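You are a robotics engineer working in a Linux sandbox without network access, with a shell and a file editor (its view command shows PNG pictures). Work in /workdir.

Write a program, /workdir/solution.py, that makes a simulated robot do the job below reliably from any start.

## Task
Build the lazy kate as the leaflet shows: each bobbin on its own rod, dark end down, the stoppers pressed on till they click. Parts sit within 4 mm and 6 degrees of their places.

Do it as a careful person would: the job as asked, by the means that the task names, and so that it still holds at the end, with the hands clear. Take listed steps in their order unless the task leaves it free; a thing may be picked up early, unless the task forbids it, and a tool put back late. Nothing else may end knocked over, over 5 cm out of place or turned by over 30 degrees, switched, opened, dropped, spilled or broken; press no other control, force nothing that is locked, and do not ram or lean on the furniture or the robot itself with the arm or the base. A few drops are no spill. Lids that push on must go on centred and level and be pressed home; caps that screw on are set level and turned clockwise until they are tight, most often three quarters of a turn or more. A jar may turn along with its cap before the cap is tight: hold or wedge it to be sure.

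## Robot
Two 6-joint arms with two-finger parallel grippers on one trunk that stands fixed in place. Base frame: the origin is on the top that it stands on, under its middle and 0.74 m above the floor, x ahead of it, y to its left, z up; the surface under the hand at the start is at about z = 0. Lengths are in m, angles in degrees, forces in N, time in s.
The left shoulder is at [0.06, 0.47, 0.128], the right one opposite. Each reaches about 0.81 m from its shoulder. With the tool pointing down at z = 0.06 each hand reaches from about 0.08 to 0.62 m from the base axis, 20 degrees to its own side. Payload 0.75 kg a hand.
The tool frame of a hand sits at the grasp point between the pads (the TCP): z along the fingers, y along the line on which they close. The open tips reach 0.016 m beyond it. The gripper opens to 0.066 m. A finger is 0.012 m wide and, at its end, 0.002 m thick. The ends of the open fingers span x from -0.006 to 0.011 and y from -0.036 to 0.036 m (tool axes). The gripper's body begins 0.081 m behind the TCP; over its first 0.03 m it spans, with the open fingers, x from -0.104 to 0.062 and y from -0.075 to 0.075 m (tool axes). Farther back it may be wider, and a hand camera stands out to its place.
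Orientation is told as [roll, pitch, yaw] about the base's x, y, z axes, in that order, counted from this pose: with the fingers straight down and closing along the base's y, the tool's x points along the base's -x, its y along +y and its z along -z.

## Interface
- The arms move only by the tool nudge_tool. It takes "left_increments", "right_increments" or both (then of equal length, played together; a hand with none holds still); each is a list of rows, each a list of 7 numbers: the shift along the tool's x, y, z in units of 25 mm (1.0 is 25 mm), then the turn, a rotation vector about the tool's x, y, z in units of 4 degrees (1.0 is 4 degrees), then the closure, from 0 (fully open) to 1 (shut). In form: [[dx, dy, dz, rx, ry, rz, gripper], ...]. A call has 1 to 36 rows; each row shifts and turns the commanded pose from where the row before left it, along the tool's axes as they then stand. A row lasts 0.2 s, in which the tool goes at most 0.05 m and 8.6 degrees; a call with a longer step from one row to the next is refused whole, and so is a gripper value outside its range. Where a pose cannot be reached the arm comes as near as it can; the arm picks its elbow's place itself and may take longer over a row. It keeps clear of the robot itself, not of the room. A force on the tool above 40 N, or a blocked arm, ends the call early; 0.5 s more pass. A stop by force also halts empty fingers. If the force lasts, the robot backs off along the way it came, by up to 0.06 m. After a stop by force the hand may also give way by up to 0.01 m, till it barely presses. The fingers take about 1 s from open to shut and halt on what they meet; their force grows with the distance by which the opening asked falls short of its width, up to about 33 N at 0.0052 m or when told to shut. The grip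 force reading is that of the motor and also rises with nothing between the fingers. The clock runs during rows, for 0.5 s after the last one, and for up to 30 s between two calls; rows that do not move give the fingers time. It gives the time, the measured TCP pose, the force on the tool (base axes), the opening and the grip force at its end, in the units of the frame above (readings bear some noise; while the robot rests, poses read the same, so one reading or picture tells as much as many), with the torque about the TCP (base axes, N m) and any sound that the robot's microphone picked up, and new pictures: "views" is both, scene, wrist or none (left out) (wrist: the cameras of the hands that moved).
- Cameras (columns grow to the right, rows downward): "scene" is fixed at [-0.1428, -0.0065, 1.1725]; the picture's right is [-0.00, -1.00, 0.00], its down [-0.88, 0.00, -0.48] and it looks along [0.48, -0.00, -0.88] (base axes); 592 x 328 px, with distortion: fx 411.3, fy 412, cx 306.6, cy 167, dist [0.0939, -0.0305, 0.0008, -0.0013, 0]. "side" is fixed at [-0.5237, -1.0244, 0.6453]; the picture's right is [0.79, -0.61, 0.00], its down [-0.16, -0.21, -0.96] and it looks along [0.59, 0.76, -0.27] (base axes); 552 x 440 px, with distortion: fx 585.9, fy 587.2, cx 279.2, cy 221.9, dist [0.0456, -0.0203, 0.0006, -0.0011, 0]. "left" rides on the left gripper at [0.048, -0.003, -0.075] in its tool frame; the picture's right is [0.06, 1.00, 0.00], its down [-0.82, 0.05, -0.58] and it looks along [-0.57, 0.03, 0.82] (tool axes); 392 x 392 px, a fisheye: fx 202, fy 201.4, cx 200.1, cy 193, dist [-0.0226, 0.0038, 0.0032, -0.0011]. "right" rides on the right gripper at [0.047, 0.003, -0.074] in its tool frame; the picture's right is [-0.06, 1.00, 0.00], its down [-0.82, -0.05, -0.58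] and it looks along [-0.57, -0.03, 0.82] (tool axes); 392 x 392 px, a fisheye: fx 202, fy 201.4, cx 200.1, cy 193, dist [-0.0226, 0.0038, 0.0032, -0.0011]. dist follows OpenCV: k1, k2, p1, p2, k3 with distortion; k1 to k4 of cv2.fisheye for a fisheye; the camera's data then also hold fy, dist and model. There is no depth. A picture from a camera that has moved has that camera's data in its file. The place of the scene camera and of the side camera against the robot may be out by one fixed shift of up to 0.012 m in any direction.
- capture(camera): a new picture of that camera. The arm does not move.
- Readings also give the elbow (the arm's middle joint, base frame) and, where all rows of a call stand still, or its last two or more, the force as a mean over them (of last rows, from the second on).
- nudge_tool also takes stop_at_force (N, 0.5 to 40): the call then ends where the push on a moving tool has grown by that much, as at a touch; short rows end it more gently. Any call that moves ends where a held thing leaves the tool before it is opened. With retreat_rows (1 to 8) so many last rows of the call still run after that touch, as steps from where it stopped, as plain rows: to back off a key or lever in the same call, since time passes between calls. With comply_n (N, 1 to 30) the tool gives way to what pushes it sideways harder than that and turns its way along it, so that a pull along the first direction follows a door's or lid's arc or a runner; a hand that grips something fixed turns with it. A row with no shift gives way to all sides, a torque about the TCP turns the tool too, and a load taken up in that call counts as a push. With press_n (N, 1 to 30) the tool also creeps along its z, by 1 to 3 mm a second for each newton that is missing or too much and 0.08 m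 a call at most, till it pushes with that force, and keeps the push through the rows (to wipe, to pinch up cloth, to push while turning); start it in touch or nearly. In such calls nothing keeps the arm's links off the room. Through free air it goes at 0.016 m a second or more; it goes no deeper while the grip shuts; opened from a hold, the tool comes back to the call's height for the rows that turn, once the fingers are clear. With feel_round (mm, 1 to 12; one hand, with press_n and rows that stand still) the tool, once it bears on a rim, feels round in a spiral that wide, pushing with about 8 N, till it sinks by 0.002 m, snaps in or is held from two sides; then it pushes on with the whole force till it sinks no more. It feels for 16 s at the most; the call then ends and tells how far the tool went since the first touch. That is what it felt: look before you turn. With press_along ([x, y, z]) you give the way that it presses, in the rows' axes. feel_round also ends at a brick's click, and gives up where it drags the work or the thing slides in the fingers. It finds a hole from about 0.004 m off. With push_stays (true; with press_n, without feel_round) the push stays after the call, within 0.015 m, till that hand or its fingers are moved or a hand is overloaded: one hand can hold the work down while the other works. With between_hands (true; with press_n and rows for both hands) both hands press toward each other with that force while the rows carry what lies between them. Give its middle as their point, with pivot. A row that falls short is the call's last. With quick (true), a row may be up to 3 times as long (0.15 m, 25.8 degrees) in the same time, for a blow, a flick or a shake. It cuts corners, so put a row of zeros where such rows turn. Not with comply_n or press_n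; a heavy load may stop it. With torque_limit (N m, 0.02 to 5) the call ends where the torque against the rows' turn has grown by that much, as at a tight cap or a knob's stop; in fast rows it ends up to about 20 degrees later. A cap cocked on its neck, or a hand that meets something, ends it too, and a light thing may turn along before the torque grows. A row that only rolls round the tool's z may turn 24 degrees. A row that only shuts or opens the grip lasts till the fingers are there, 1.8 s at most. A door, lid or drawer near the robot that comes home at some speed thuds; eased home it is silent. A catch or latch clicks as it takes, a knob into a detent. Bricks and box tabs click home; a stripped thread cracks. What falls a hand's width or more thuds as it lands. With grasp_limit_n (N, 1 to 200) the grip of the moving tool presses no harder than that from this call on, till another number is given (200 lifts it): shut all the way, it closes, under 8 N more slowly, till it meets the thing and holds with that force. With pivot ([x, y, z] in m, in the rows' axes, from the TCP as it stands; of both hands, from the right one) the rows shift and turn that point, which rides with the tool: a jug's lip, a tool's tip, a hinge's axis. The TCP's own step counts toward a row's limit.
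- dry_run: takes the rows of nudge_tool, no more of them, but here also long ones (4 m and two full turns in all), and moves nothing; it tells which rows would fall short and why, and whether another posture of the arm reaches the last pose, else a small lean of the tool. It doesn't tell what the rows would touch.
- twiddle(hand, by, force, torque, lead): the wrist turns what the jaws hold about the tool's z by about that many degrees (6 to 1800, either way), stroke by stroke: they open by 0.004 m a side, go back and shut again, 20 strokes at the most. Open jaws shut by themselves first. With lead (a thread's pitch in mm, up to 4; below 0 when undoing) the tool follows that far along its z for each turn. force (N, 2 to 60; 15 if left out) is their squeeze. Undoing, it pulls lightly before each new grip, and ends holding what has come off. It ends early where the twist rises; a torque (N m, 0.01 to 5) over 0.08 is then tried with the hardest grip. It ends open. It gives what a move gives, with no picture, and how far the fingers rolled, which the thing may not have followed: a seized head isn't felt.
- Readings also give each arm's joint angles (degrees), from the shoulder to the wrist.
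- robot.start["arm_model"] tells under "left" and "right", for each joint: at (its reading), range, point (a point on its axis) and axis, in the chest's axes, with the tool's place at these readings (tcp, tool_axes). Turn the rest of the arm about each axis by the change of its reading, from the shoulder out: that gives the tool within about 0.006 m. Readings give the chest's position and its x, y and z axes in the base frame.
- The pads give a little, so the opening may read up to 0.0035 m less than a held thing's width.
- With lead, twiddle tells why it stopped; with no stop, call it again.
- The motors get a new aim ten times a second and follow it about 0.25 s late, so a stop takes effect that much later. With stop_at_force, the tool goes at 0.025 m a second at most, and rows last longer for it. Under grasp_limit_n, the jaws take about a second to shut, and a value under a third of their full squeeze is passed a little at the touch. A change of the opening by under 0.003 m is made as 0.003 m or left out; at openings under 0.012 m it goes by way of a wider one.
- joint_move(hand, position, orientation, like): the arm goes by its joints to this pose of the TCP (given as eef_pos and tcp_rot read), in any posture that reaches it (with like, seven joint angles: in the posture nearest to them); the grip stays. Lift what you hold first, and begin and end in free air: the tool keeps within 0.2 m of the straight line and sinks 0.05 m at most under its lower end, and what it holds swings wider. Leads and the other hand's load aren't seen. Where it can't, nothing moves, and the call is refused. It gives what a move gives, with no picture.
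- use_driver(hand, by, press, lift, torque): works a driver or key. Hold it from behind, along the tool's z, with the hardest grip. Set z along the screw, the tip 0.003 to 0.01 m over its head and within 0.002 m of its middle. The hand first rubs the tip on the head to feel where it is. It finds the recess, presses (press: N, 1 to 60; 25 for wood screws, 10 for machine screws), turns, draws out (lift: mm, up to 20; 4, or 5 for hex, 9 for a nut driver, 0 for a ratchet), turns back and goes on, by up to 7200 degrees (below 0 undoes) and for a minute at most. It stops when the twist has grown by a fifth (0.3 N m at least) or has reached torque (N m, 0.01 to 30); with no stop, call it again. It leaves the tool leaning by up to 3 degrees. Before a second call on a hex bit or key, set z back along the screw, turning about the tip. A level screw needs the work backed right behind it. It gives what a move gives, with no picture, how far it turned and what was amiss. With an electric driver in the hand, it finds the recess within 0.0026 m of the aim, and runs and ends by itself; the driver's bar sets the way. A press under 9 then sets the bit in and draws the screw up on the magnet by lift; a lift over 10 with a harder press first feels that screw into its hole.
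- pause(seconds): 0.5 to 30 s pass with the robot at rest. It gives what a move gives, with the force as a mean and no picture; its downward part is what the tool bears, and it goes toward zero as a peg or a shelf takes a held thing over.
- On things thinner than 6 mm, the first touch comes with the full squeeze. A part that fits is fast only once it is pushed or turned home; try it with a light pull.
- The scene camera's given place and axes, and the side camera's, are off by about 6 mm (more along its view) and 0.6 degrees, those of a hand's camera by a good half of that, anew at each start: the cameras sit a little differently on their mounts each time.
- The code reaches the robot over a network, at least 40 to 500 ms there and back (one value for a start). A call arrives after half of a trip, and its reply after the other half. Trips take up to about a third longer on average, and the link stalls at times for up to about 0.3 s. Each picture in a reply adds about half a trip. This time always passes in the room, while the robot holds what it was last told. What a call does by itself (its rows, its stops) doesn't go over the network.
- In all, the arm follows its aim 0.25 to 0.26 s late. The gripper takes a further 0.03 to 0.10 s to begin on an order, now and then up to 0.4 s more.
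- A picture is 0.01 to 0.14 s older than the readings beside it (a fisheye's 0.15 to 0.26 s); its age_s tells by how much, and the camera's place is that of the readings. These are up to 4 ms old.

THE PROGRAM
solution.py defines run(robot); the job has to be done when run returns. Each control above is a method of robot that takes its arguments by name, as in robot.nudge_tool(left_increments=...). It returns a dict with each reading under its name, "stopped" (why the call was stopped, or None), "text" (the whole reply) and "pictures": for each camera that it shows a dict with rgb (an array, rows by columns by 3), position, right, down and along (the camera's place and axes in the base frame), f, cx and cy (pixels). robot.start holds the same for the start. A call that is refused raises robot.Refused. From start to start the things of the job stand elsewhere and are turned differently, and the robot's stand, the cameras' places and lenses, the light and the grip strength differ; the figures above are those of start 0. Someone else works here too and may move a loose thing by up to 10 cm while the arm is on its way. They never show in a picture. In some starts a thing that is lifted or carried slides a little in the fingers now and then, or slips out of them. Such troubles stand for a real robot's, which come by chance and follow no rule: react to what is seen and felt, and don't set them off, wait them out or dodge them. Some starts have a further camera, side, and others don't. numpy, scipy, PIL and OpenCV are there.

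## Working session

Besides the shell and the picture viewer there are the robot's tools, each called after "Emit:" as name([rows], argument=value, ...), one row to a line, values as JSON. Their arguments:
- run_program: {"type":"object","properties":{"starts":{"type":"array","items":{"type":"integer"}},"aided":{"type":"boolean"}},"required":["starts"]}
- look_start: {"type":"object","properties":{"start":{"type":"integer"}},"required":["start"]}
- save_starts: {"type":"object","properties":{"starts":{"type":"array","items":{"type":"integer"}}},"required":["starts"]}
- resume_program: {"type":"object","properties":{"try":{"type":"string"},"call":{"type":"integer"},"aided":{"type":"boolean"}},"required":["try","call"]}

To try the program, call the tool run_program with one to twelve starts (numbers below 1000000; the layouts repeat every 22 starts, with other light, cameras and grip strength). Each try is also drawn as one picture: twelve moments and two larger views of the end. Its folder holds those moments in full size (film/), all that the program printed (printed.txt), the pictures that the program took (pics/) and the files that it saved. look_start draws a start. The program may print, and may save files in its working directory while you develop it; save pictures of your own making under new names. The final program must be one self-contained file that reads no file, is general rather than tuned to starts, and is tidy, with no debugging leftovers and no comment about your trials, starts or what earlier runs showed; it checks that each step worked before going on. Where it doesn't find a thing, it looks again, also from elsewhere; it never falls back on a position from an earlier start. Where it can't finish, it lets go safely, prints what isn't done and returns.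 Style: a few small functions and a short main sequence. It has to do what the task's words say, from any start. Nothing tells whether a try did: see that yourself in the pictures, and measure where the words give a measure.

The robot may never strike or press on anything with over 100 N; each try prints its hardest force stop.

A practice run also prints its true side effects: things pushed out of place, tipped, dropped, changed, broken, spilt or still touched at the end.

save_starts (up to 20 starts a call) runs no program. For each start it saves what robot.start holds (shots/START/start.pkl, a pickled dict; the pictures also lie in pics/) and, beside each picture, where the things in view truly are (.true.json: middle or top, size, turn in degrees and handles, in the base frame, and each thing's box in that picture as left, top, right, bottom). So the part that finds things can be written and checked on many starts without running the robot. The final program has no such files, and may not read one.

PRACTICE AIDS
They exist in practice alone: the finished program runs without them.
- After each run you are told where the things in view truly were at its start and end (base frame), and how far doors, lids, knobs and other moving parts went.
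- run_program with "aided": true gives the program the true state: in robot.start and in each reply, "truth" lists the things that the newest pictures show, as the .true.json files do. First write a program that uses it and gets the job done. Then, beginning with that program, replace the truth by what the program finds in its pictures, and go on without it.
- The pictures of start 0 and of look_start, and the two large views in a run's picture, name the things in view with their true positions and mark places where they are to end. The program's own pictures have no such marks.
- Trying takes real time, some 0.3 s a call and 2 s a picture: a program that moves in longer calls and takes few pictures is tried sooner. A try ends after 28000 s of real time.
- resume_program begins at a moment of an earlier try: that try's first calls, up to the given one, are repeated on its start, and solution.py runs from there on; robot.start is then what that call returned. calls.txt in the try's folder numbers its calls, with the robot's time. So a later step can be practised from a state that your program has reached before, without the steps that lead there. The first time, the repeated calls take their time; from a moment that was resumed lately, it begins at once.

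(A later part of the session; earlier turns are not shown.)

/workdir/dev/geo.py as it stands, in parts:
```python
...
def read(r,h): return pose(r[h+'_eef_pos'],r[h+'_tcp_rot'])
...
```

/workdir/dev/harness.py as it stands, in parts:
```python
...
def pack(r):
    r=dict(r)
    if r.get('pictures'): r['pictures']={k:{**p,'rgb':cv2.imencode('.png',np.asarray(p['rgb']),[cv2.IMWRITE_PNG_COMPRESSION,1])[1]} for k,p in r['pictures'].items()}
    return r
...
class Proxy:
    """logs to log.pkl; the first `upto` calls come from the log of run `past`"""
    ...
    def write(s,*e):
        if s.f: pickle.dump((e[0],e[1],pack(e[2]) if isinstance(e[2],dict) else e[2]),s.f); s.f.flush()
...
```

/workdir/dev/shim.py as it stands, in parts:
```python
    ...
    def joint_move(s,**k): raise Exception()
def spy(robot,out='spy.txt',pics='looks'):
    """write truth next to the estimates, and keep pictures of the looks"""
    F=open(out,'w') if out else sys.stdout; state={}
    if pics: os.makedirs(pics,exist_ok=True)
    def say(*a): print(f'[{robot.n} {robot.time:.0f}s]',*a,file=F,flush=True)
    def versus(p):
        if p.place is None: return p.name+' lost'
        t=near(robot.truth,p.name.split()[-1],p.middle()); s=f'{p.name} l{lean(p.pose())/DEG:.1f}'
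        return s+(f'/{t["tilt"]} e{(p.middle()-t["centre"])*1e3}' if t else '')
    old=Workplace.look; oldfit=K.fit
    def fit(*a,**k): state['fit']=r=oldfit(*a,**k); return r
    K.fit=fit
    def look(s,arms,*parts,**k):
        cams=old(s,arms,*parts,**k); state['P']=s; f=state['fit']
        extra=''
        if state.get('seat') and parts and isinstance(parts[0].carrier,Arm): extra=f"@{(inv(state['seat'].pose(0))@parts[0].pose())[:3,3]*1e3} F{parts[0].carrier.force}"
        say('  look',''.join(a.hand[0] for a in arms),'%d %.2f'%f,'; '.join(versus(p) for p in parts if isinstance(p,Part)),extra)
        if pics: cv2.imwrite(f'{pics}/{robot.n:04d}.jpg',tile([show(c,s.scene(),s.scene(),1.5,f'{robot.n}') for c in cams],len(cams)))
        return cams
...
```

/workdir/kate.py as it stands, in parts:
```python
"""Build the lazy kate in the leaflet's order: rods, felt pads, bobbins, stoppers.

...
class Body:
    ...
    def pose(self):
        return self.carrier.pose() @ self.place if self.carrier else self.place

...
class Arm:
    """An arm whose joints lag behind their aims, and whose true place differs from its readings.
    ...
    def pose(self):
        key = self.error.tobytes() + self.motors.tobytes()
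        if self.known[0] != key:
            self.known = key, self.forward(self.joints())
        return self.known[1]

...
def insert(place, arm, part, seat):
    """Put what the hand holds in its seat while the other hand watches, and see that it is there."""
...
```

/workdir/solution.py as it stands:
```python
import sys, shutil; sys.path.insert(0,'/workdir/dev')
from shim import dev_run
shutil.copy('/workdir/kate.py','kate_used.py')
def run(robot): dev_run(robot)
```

View /workdir/v/a.png

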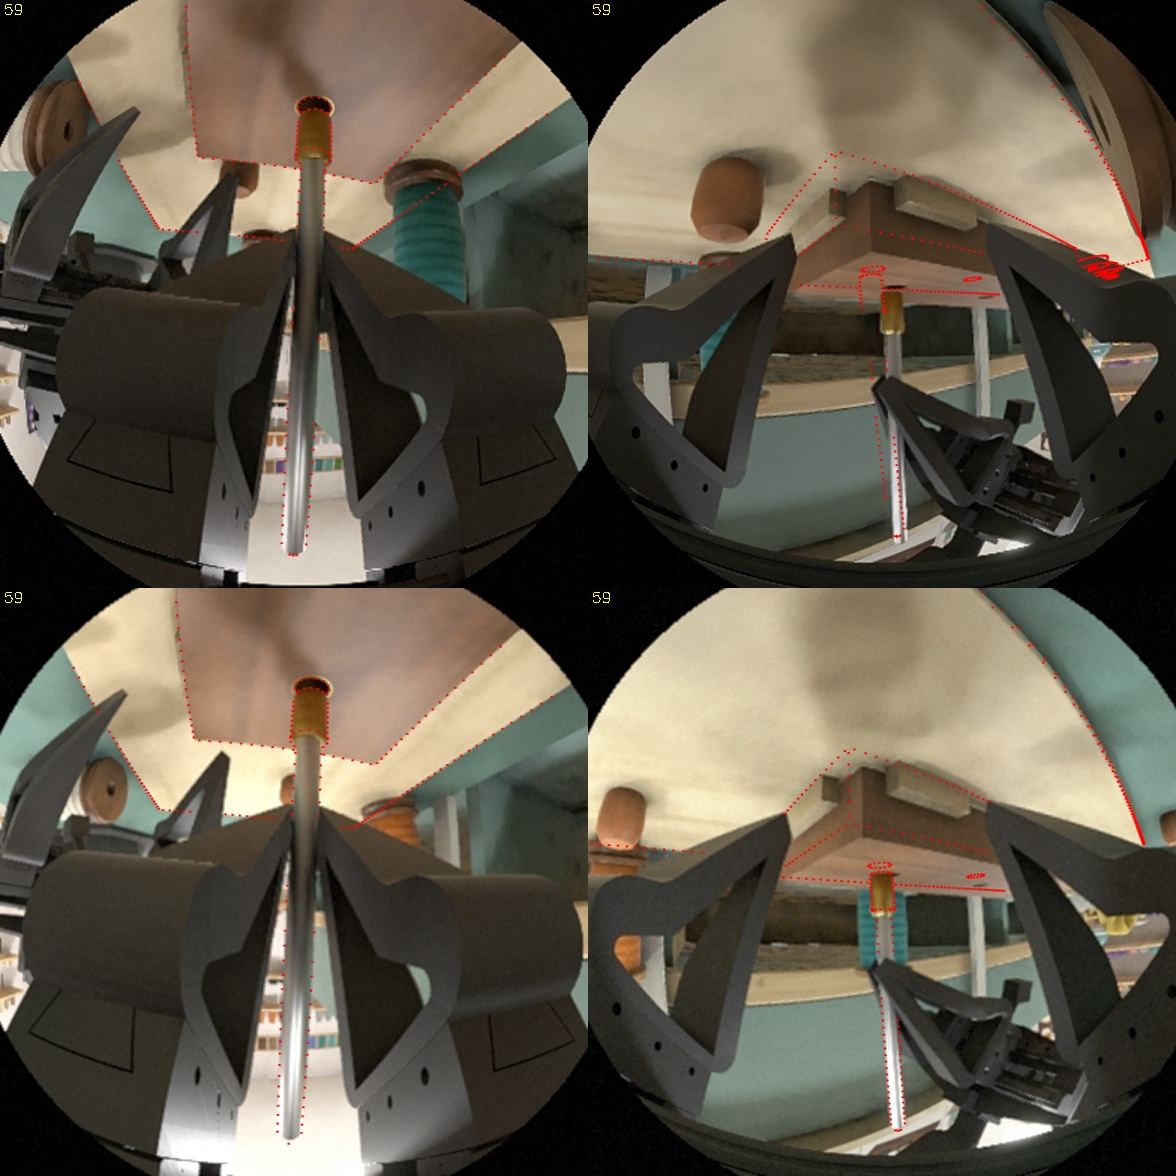

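```bash
cd /workdir; grep -v 'locate\|stock' runs/017_start18/spy.txt | sed -n '/PICK felt/,$p' | grep -v '  look [lr] [0-9]* [0-9.]*  $' | awk '/TROUBLE in next/{exit} {print}' | sed 's/felt pad/pad/; s/grey bobbin/gr/; s/; rod l/ rod l/' | cut -c1-150 | tail -62
```

```text
[219 574s]   look lr 1140 0.70 pad l0.5/0 e[-11.7   0.9   0.8] rod l0.4/0 e[-11.1   0.7   0.5] @[-0.2  0.6 -6.7] F[-0.2  0.2  1.6]
[222 579s]   look lr 1061 0.70 pad l0.2/0 e[-12.1   1.2   0.1] rod l0.6/0 e[-11.4   0.6   0.6] @[ -0.4   0.8 -41.5] F[ 1.2 -0.7  1.1]
[225 584s]   look lr 1048 0.69 pad l0.6/0 e[-11.1   1.7   0.4] rod l0.3/0 e[-11.1  -0.2   0.5] @[  0.    1.  -76.1] F[ 0.4 -0.3  1.6]
[228 588s]   look lr 1022 0.65 pad l0.7/0 e[-11.1   1.8   0.8] rod l1.2/0 e[-9.4  0.2  0.6] @[  -1.     0.9 -111.8] F[-0.7  1.7  1.1]
[231 592s]   look lr 988 0.62 pad l1.1/1 e[-11.4   2.    0.7] rod l1.2/0 e[-9.2  1.   0.7] @[  -0.3    0.3 -121.9] F[-0.6  2.2  2.3]
[235 598s]   look lr 1282 0.66 pad l0.9/0 e[-11.1  -0.5   0.4] 
[235 598s]   judge 1.22 shows 0.68 1.11
[235 598s] SEATED ([0.326, 0.07, 0.043], 0, [0.039, 0.047]) False
[235 598s] PICK pad left [266. 310.  21.] grip 55 az 20 tilt 55 least 1
[238 609s]   look l 349 0.72 pad l0.2/0 e[-8.5  1.   0.1] 
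[238 609s]   judge 1.07 shows 0.51 0.59
[240 612s]   look l 292 0.74 pad l0.2/0 e[-8.6  1.2  0.2] 
[242 615s]   look l 180 0.66 pad l0.2/0 e[-8.2  1.2  0.1] 
[245 621s]   look l 203 0.79 pad l4.9/0 e[-8.2  0.7 -1. ] 
[245 621s]   width 0.0335
[245 621s] INSERT the left pad
[246 625s]   way 0 az 10
[249 634s]   look lr 751 0.66 pad l1.2/4 e[-5.8  1.5 -1.2] rod l1.1/0 e[-8.7  2.1  0.6] @[-0.  -0.6 30.2] F[-0.5  1.6 -0.5]
[252 640s]   look lr 845 0.69 pad l1.3/3 e[-6.5  1.5 -0.6] rod l1.3/0 e[-8.3  2.4  0.5] @[-0.9  0.1  9.8] F[-1.  -0.9  1.8]
[255 645s]   look lr 806 0.70 pad l0.6/3 e[-5.7  2.5 -0.1] rod l1.2/0 e[-8.2  2.6  0.7] @[0.9 0.2 4.3] F[-0.1  0.   1.9]
[258 651s]   look lr 837 0.70 pad l1.6/3 e[-6.3  2.5 -0.4] rod l1.2/0 e[-8.3  2.7  0.7] @[0.3 1.2 3. ] F[-0.2 -0.3  1.5]
[261 657s]   look lr 844 0.71 pad l1.0/3 e[-6.7  2.7 -0.5] rod l1.3/0 e[-8.2  2.8  0.9] @[-0.2  0.4  3.7] F[-0.2  0.   1.1]
[264 660s]   look lr 845 0.70 pad l0.9/3 e[-5.9  2.8 -0.1] rod l1.3/0 e[-8.2  3.   0.9] @[-0.2  0.3 -5.9] F[-0.2 -0.9  1.4]
[267 665s]   look lr 881 0.65 pad l1.3/3 e[-6.6  0.4 -0.4] rod l1.3/0 e[-8.1  1.6  0.7] @[ -1.2   1.1 -40.2] F[-0.1 -1.   1.1]
[270 670s]   look lr 886 0.64 pad l1.4/3 e[-7.8  1.3 -0.3] rod l1.3/0 e[-8.2  1.5  0.6] @[ -0.7  -0.1 -75.9] F[-0.4  0.6  1.7]
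[273 674s]   look lr 822 0.67 pad l1.2/3 e[-8.9  0.5 -0.3] rod l1.2/1 e[-7.6  1.5  0.4] @[  -0.9   -0.5 -110.7] F[ 0.5 -0.4  1.7]
[276 678s]   look lr 806 0.63 pad l0.7/3 e[-8.9 -0.1  0.6] rod l2.1/2 e[-7.8  1.2  0.1] @[   0.1   -0.5 -119.5] F[-1.5  0.7  3.6]
[279 681s]   look lr 786 0.63 pad l1.6/3 e[-8.5  0.3  0.8] rod l3.9/4 e[-7.7  1.  -0. ] @[  -0.1   -0.2 -119.3] F[-3.7  5.   7.5]
[282 684s]   look lr 798 0.65 pad l3.8/5 e[-8.7 -0.1  1.1] rod l5.7/5 e[-8.2  1.4 -0.2] @[  -0.4   -0.2 -118.9] F[-4.8  5.9  9.5]
[285 688s]   look lr 777 0.65 pad l5.3/5 e[-9.2 -0.4  1.4] rod l6.4/6 e[-8.1  1.1 -0.2] @[  -0.5   -0.2 -118.7] F[-3.7  2.8  4.6]
[288 691s]   look lr 801 0.66 pad l5.8/5 e[-8.8 -0.6  1.4] rod l6.6/6 e[-7.8  0.9 -0.1] @[  -0.3   -0.3 -118.7] F[-6.1  6.3  9. ]
[288 691s] TROUBLE in insert the pad does not slide down
[290 696s] SURVEY
[295 715s]   look lr 1265 0.71  
[326 838s]   found gr l1.6/0 e[-9.2  1.4  9.8]; teal bobbin lost; orange bobbin lost; stopper l0.1/0 e[-12.9   2.1  -3.3]; stopper l89.9/0 e[-13.    1
[326 838s] PICK gr left [ 121. -108.   60.] grip 45 az -106 tilt 44 least 1
[328 855s]   look l 233 0.46 gr l1.7/0 e[-10.5  -0.2   9.7] 
[328 855s]   judge 0.89 shows 0.81 0.55
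[330 858s]   look l 222 0.55 gr l1.8/0 e[-10.4   0.    9.7] 
[332 861s]   look l 215 0.44 gr l1.2/0 e[-10.2   0.5   9.7] 
[335 867s]   look l 203 0.39 gr l3.1/1 e[-10.5  -1.9  10.1] 
[335 867s]   width 0.0463
[335 867s] INSERT the middle gr
[337 877s]   way 0 az -11
[340 885s]   look lr 1241 0.57 gr l2.4/1 e[-10.2   0.4  10.6] rod l0.4/0 e[-10.7   0.7   0.8] @[ 5.5  2.3 26.8] F[ 2.1 -4.1  0.1]
[343 891s]   look lr 1342 0.57 gr l1.6/2 e[-10.5  -0.4  10.9] rod l0.5/0 e[-10.8   0.6   0.6] @[ 1.5  2.  10.4] F[-0.4  0.3  1.6]
[346 896s]   look lr 1318 0.58 gr l1.0/1 e[-10.1  -0.1  10.8] rod l0.4/0 e[-10.3   0.7   0.6] @[-1.   0.   3.3] F[ 0.6 -0.1  0.9]
[349 902s]   look lr 1293 0.58 gr l0.3/1 e[-11.2  -0.6  11.4] rod l0.5/0 e[-11.2   0.3   0.6] @[-1.1 -0.1  3.9] F[-0.7 -0.4  0.5]
[352 908s]   look lr 1280 0.57 gr l0.5/1 e[-10.6   0.2  10.7] rod l0.4/0 e[-11.1   0.2   0.6] @[-0.5  0.   3.2] F[-0.2 -0.7  1. ]
[355 912s]   look lr 1292 0.57 gr l0.8/1 e[-11.1  -0.3  10.7] rod l0.3/0 e[-11.2   0.5   0.6] @[-0.1 -0.1 -5.9] F[-0.8 -0.3  1. ]
[358 917s]   look lr 1245 0.56 gr l1.5/1 e[-10.7  -0.7  11.7] rod l0.1/1 e[-10.9  -0.3   0.6] @[ -1.8   1.3 -38.9] F[ 0.5 -0.2  0.8]
[361 922s]   look lr 1140 0.58 gr l1.3/2 e[-10.8   0.2  10.3] rod l0.2/1 e[-9.5  0.7  0.6] @[ -1.2   0.2 -73.2] F[ 0.1 -1.2  0.8]
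[364 926s]   look lr 1097 0.54 gr l1.4/1 e[-10.6  -0.3  12.8] rod l0.3/0 e[-10.6   0.1   0.5] @[   0.2    0.1 -104.7] F[-1.1  0.3  1.1]
[367 930s]   look lr 1044 0.53 gr l0.8/1 e[-10.6  -0.5  12.1] rod l0.8/1 e[-10.8   1.4   0.4] @[   0.9   -2.7 -109.2] F[-3.1  4.2  8.4]
[370 934s]   look lr 993 0.54 gr l0.5/1 e[-11.   -0.5  12.3] rod l1.6/2 e[-11.2   1.5   0.2] @[   1.    -2.9 -108.9] F[-1.6  3.5  9. ]
[373 937s]   look lr 973 0.53 gr l1.0/2 e[-11.   -0.6  11.5] rod l2.3/3 e[-11.2   1.9   0.2] @[   0.7   -2.8 -108.6] F[-2.5  5.1  8.6]
[376 941s]   look lr 958 0.53 gr l1.7/3 e[-10.7  -0.1  11.5] rod l2.9/4 e[-10.4   1.5   0. ] @[   0.5   -2.5 -108.5] F[-0.8  2.5  8.7]
[379 944s]   look lr 947 0.53 gr l2.5/4 e[-10.6  -0.7  12.2] rod l3.6/4 e[-10.7   1.   -0.1] @[   0.2   -2.3 -107.6] F[-1.7  2.7 10. ]
[379 944s] TROUBLE in insert the gr does not slide down
[381 949s] SURVEY
[385 965s]   look lr 1280 0.67  
[416 1088s]   found teal bobbin lost; orange bobbin lost; stopper l0.1/0 e[-12.9   2.1  -3.3]; stopper l89.9/0 e[-13.    1.8   2.5]; stopper lost
```

```bash
cd /workdir
python3 - <<'E'
import cv2,numpy as np
a=[cv2.imread(f'runs/017_start18/looks/{n:04d}.jpg') for n in (276,)]
cv2.imwrite('v/a.png',np.vstack(a))
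s=open('dev/shim.py').read()
s=s.replace("""        cams=old(s,arms,*parts,**k); state['P']=s; f=state['fit']
""","""        before=[a.pose() for a in arms]; oc=Arm.camera; shots={a:oc(a) for a in arms}; Arm.camera=lambda a:shots[a]
        if dump:
            for o in (s,*s.arms): o.robot=None
            replies=[a.reply for a in s.arms]
            for a in s.arms: a.reply=None
            pickle.dump((robot.n,s,arms,parts,k,[pack({'pictures':r['pictures']})['pictures'] if a in arms else None for a,r in zip(s.arms,replies)],robot.truth),D); D.flush()
            for o in (s,*s.arms): o.robot=robot
            for a,r in zip(s.arms,replies): a.reply=r
        try: cams=old(s,arms,*parts,**k)
        finally: Arm.camera=oc
        state['P']=s; f=state['fit']
        moved=' '.join('%.0f'%(norm(a.pose()[:3,3]-b[:3,3])*1e3) for a,b in zip(arms,before))
""").replace("'%d %.2f'%f,'; '","'%d %.2f'%f,'d',moved,'; '").replace("pics='looks'):","pics='looks',dump='states.pkl'):").replace("state={}\n","state={}; D=open(dump,'wb') if dump else None\n")
open('dev/shim.py','w').write(s)
E
cat > dev/states.py <<'E'
"""replay a run with the code it used; writes spy2.txt and states.pkl"""
import sys,os,shutil,importlib.util
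run=sys.argv[1]; os.chdir('/workdir/runs/'+run)
spec=importlib.util.spec_from_file_location('kate','kate_used.py'); m=importlib.util.module_from_spec(spec); sys.modules['kate']=m; spec.loader.exec_module(m)
sys.path.insert(0,'/workdir/dev')
from shim import *
robot=Proxy(None,run,int(sys.argv[2]) if sys.argv[2:] else 10**9); spy(robot,'spy2.txt',None)
try: K.run(robot)
except (End,Trouble): pass
print(run,robot.n)
E
cd dev; time (python3 states.py 017_start20 & python3 states.py 017_start1 75; wait); grep look ../runs/017_start20/spy2.txt | head -18 | cut -c1-60
```

```text
Traceback (most recent call last):
  File "/workdir/dev/states.py", line 7, in <module>
    robot=Proxy(None,run,int(sys.argv[2]) if sys.argv[2:] else 10**9); spy(robot,'spy2.txt',None)
  File "/workdir/dev/harness.py", line 23, in __init__
    s.robot=robot; s.wall=[]; s.n=0; s.past=load(past)[:upto+1] if past else []; s.Refused=robot.Refused if robot else Refused
                                            ~~~~^^^^^^
  File "/workdir/dev/harness.py", line 14, in load
    f=open(run if '/' in run else f'/workdir/runs/{run}/log.pkl','rb'); L=[]
                  ^^^^^^^^^^
TypeError: argument of type 'function' is not iterable
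Traceback (most recent call last):
  File "/workdir/dev/states.py", line 7, in <module>
    robot=Proxy(None,run,int(sys.argv[2]) if sys.argv[2:] else 10**9); spy(robot,'spy2.txt',None)
  File "/workdir/dev/harness.py", line 23, in __init__
    s.robot=robot; s.wall=[]; s.n=0; s.past=load(past)[:upto+1] if past else []; s.Refused=robot.Refused if robot else Refused
                                            ~~~~^^^^^^
  File "/workdir/dev/harness.py", line 14, in load
    f=open(run if '/' in run else f'/workdir/runs/{run}/log.pkl','rb'); L=[]
                  ^^^^^^^^^^
TypeError: argument of type 'function' is not iterable

real	0m0.505s
user	0m0.812s
sys	0m0.081s
grep: ../runs/017_start20/spy2.txt: No such file or directory
```

View /workdir/v/a.png

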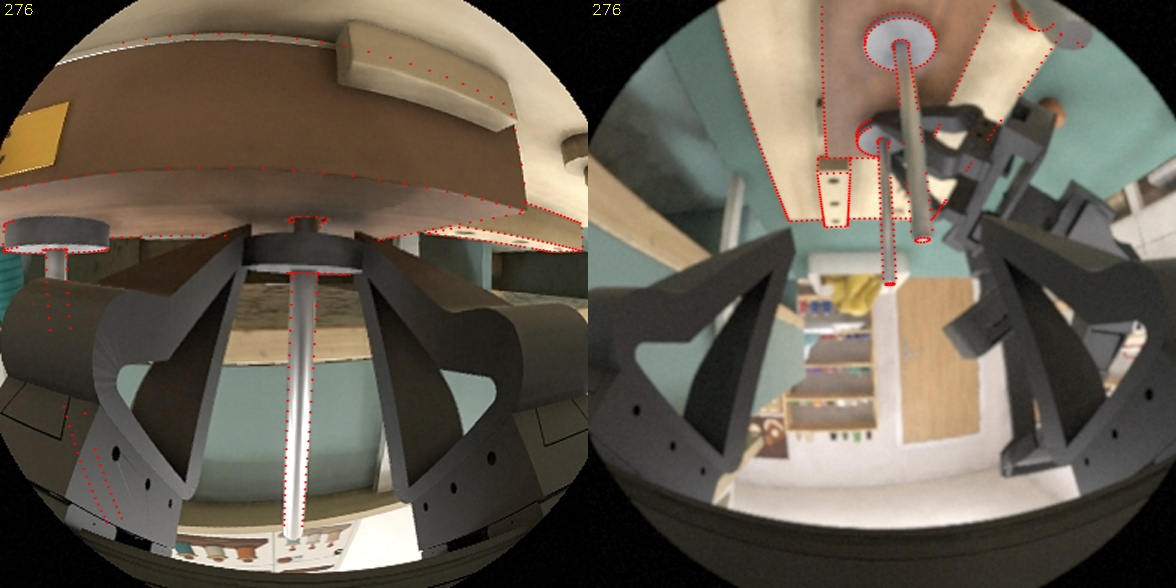

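```bash
cd /workdir/dev; sed -i 's/^run=sys.argv\[1\]; os.chdir(.\/workdir\/runs\/.+run)/RUN=sys.argv[1]; os.chdir("\/workdir\/runs\/"+RUN)/; s/Proxy(None,run,/Proxy(None,RUN,/; s/print(run,/print(RUN,/' states.py; time (python3 states.py 017_start20 & python3 states.py 017_start1 75; wait); grep look ../runs/017_start20/spy2.txt | head -18 | cut -c1-50 | paste - - -; (python3 states.py 017_start18 380 & python3 states.py 017_start10 520; wait;  python3 states.py 017_start7 330 & python3 states.py 017_start15 330; wait)
```

```text
Trying again, as the rod does not go in.
017_start20 135
Trying again, as the rod is not in its seat.
017_start1 76
[7 16s]   look lr 1682 0.65 d 9 10  	[10 21s]   look l 656 0.79 d 3  	[13 30s]   look r 1134 0.66 d 9  
[16 50s]   look l 978 0.74 d 1  	[19 59s]   look r 338 0.74 d 1  	[22 80s]   look l 782 0.73 d 2  
[25 92s]   look r 567 0.70 d 2  	[28 115s]   look l 927 0.77 d 1  	[31 124s]   look r 1049 0.65 d 3  
[34 147s]   look l 816 0.73 d 1  	[37 156s]   look r 106 0.51 d 1  	[40 186s]   look l 422 0.66 d 1 rod l1.0/0 e[ 7.2 
[42 190s]   look l 342 0.66 d 1 rod l1.1/0 e[ 6.9 	[44 193s]   look l 318 0.63 d 1 rod l1.0/0 e[ 6.8 	[47 198s]   look l 352 0.63 d 1 rod l0.2/0 e[ 7.2 
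[53 219s]   look lr 555 0.61 d 2 4 rod l1.8/1 e[ 8	[56 225s]   look lr 564 0.60 d 2 1 rod l0.1/1 e[ 8	[59 231s]   look lr 555 0.58 d 0 0 rod l0.3/2 e[ 8
Trying again, as the felt pad does not slide down.
Trying again, as the grey bobbin does not slide down.
017_start18 381
Trying again, as no part for the middle grey bobbin is found or can be reached.
Trying again, as no part for the middle grey bobbin is found or can be reached.
REPLAY DIVERGES at 419 nudge_tool ['right_increments'] nudge_tool ['left_increments', 'views']
017_start10 419
Trying again, as no part for the middle grey bobbin is found or can be reached.
Trying again, as no part for the middle grey bobbin is found or can be reached.
017_start15 331
Trying again, as no part for the middle grey bobbin is found or can be reached.
Trying again, as no part for the middle grey bobbin is found or can be reached.
Trying again, as no part for the middle grey bobbin is found or can be reached.
017_start7 331
real	1m4.503s
user	2m3.968s
sys	0m3.248s
```

```bash
cd /workdir; ls; wc -l src/*.py; ls runs | tail -20
```

```text
__pycache__
build.py
dev
kate.py
pics
runs
sheet.py
shots
solution.py
src
start0
tile.py
up.py
v
   64 src/10_geometry.py
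  176 src/20_shapes.py
  175 src/30_vision.py
  200 src/40_arm.py
   86 src/50_parts.py
  120 src/60_room.py
  177 src/70_finding.py
  231 src/80_skills.py
   60 src/90_main.py
 1289 total
016_start15
016_start16
016_start17
016_start2
016_start20
016_start27
016_start42
016_start5
017_start0
017_start1
017_start10
017_start12
017_start15
017_start16
017_start18
017_start19
017_start20
017_start3
017_start5
017_start7
```

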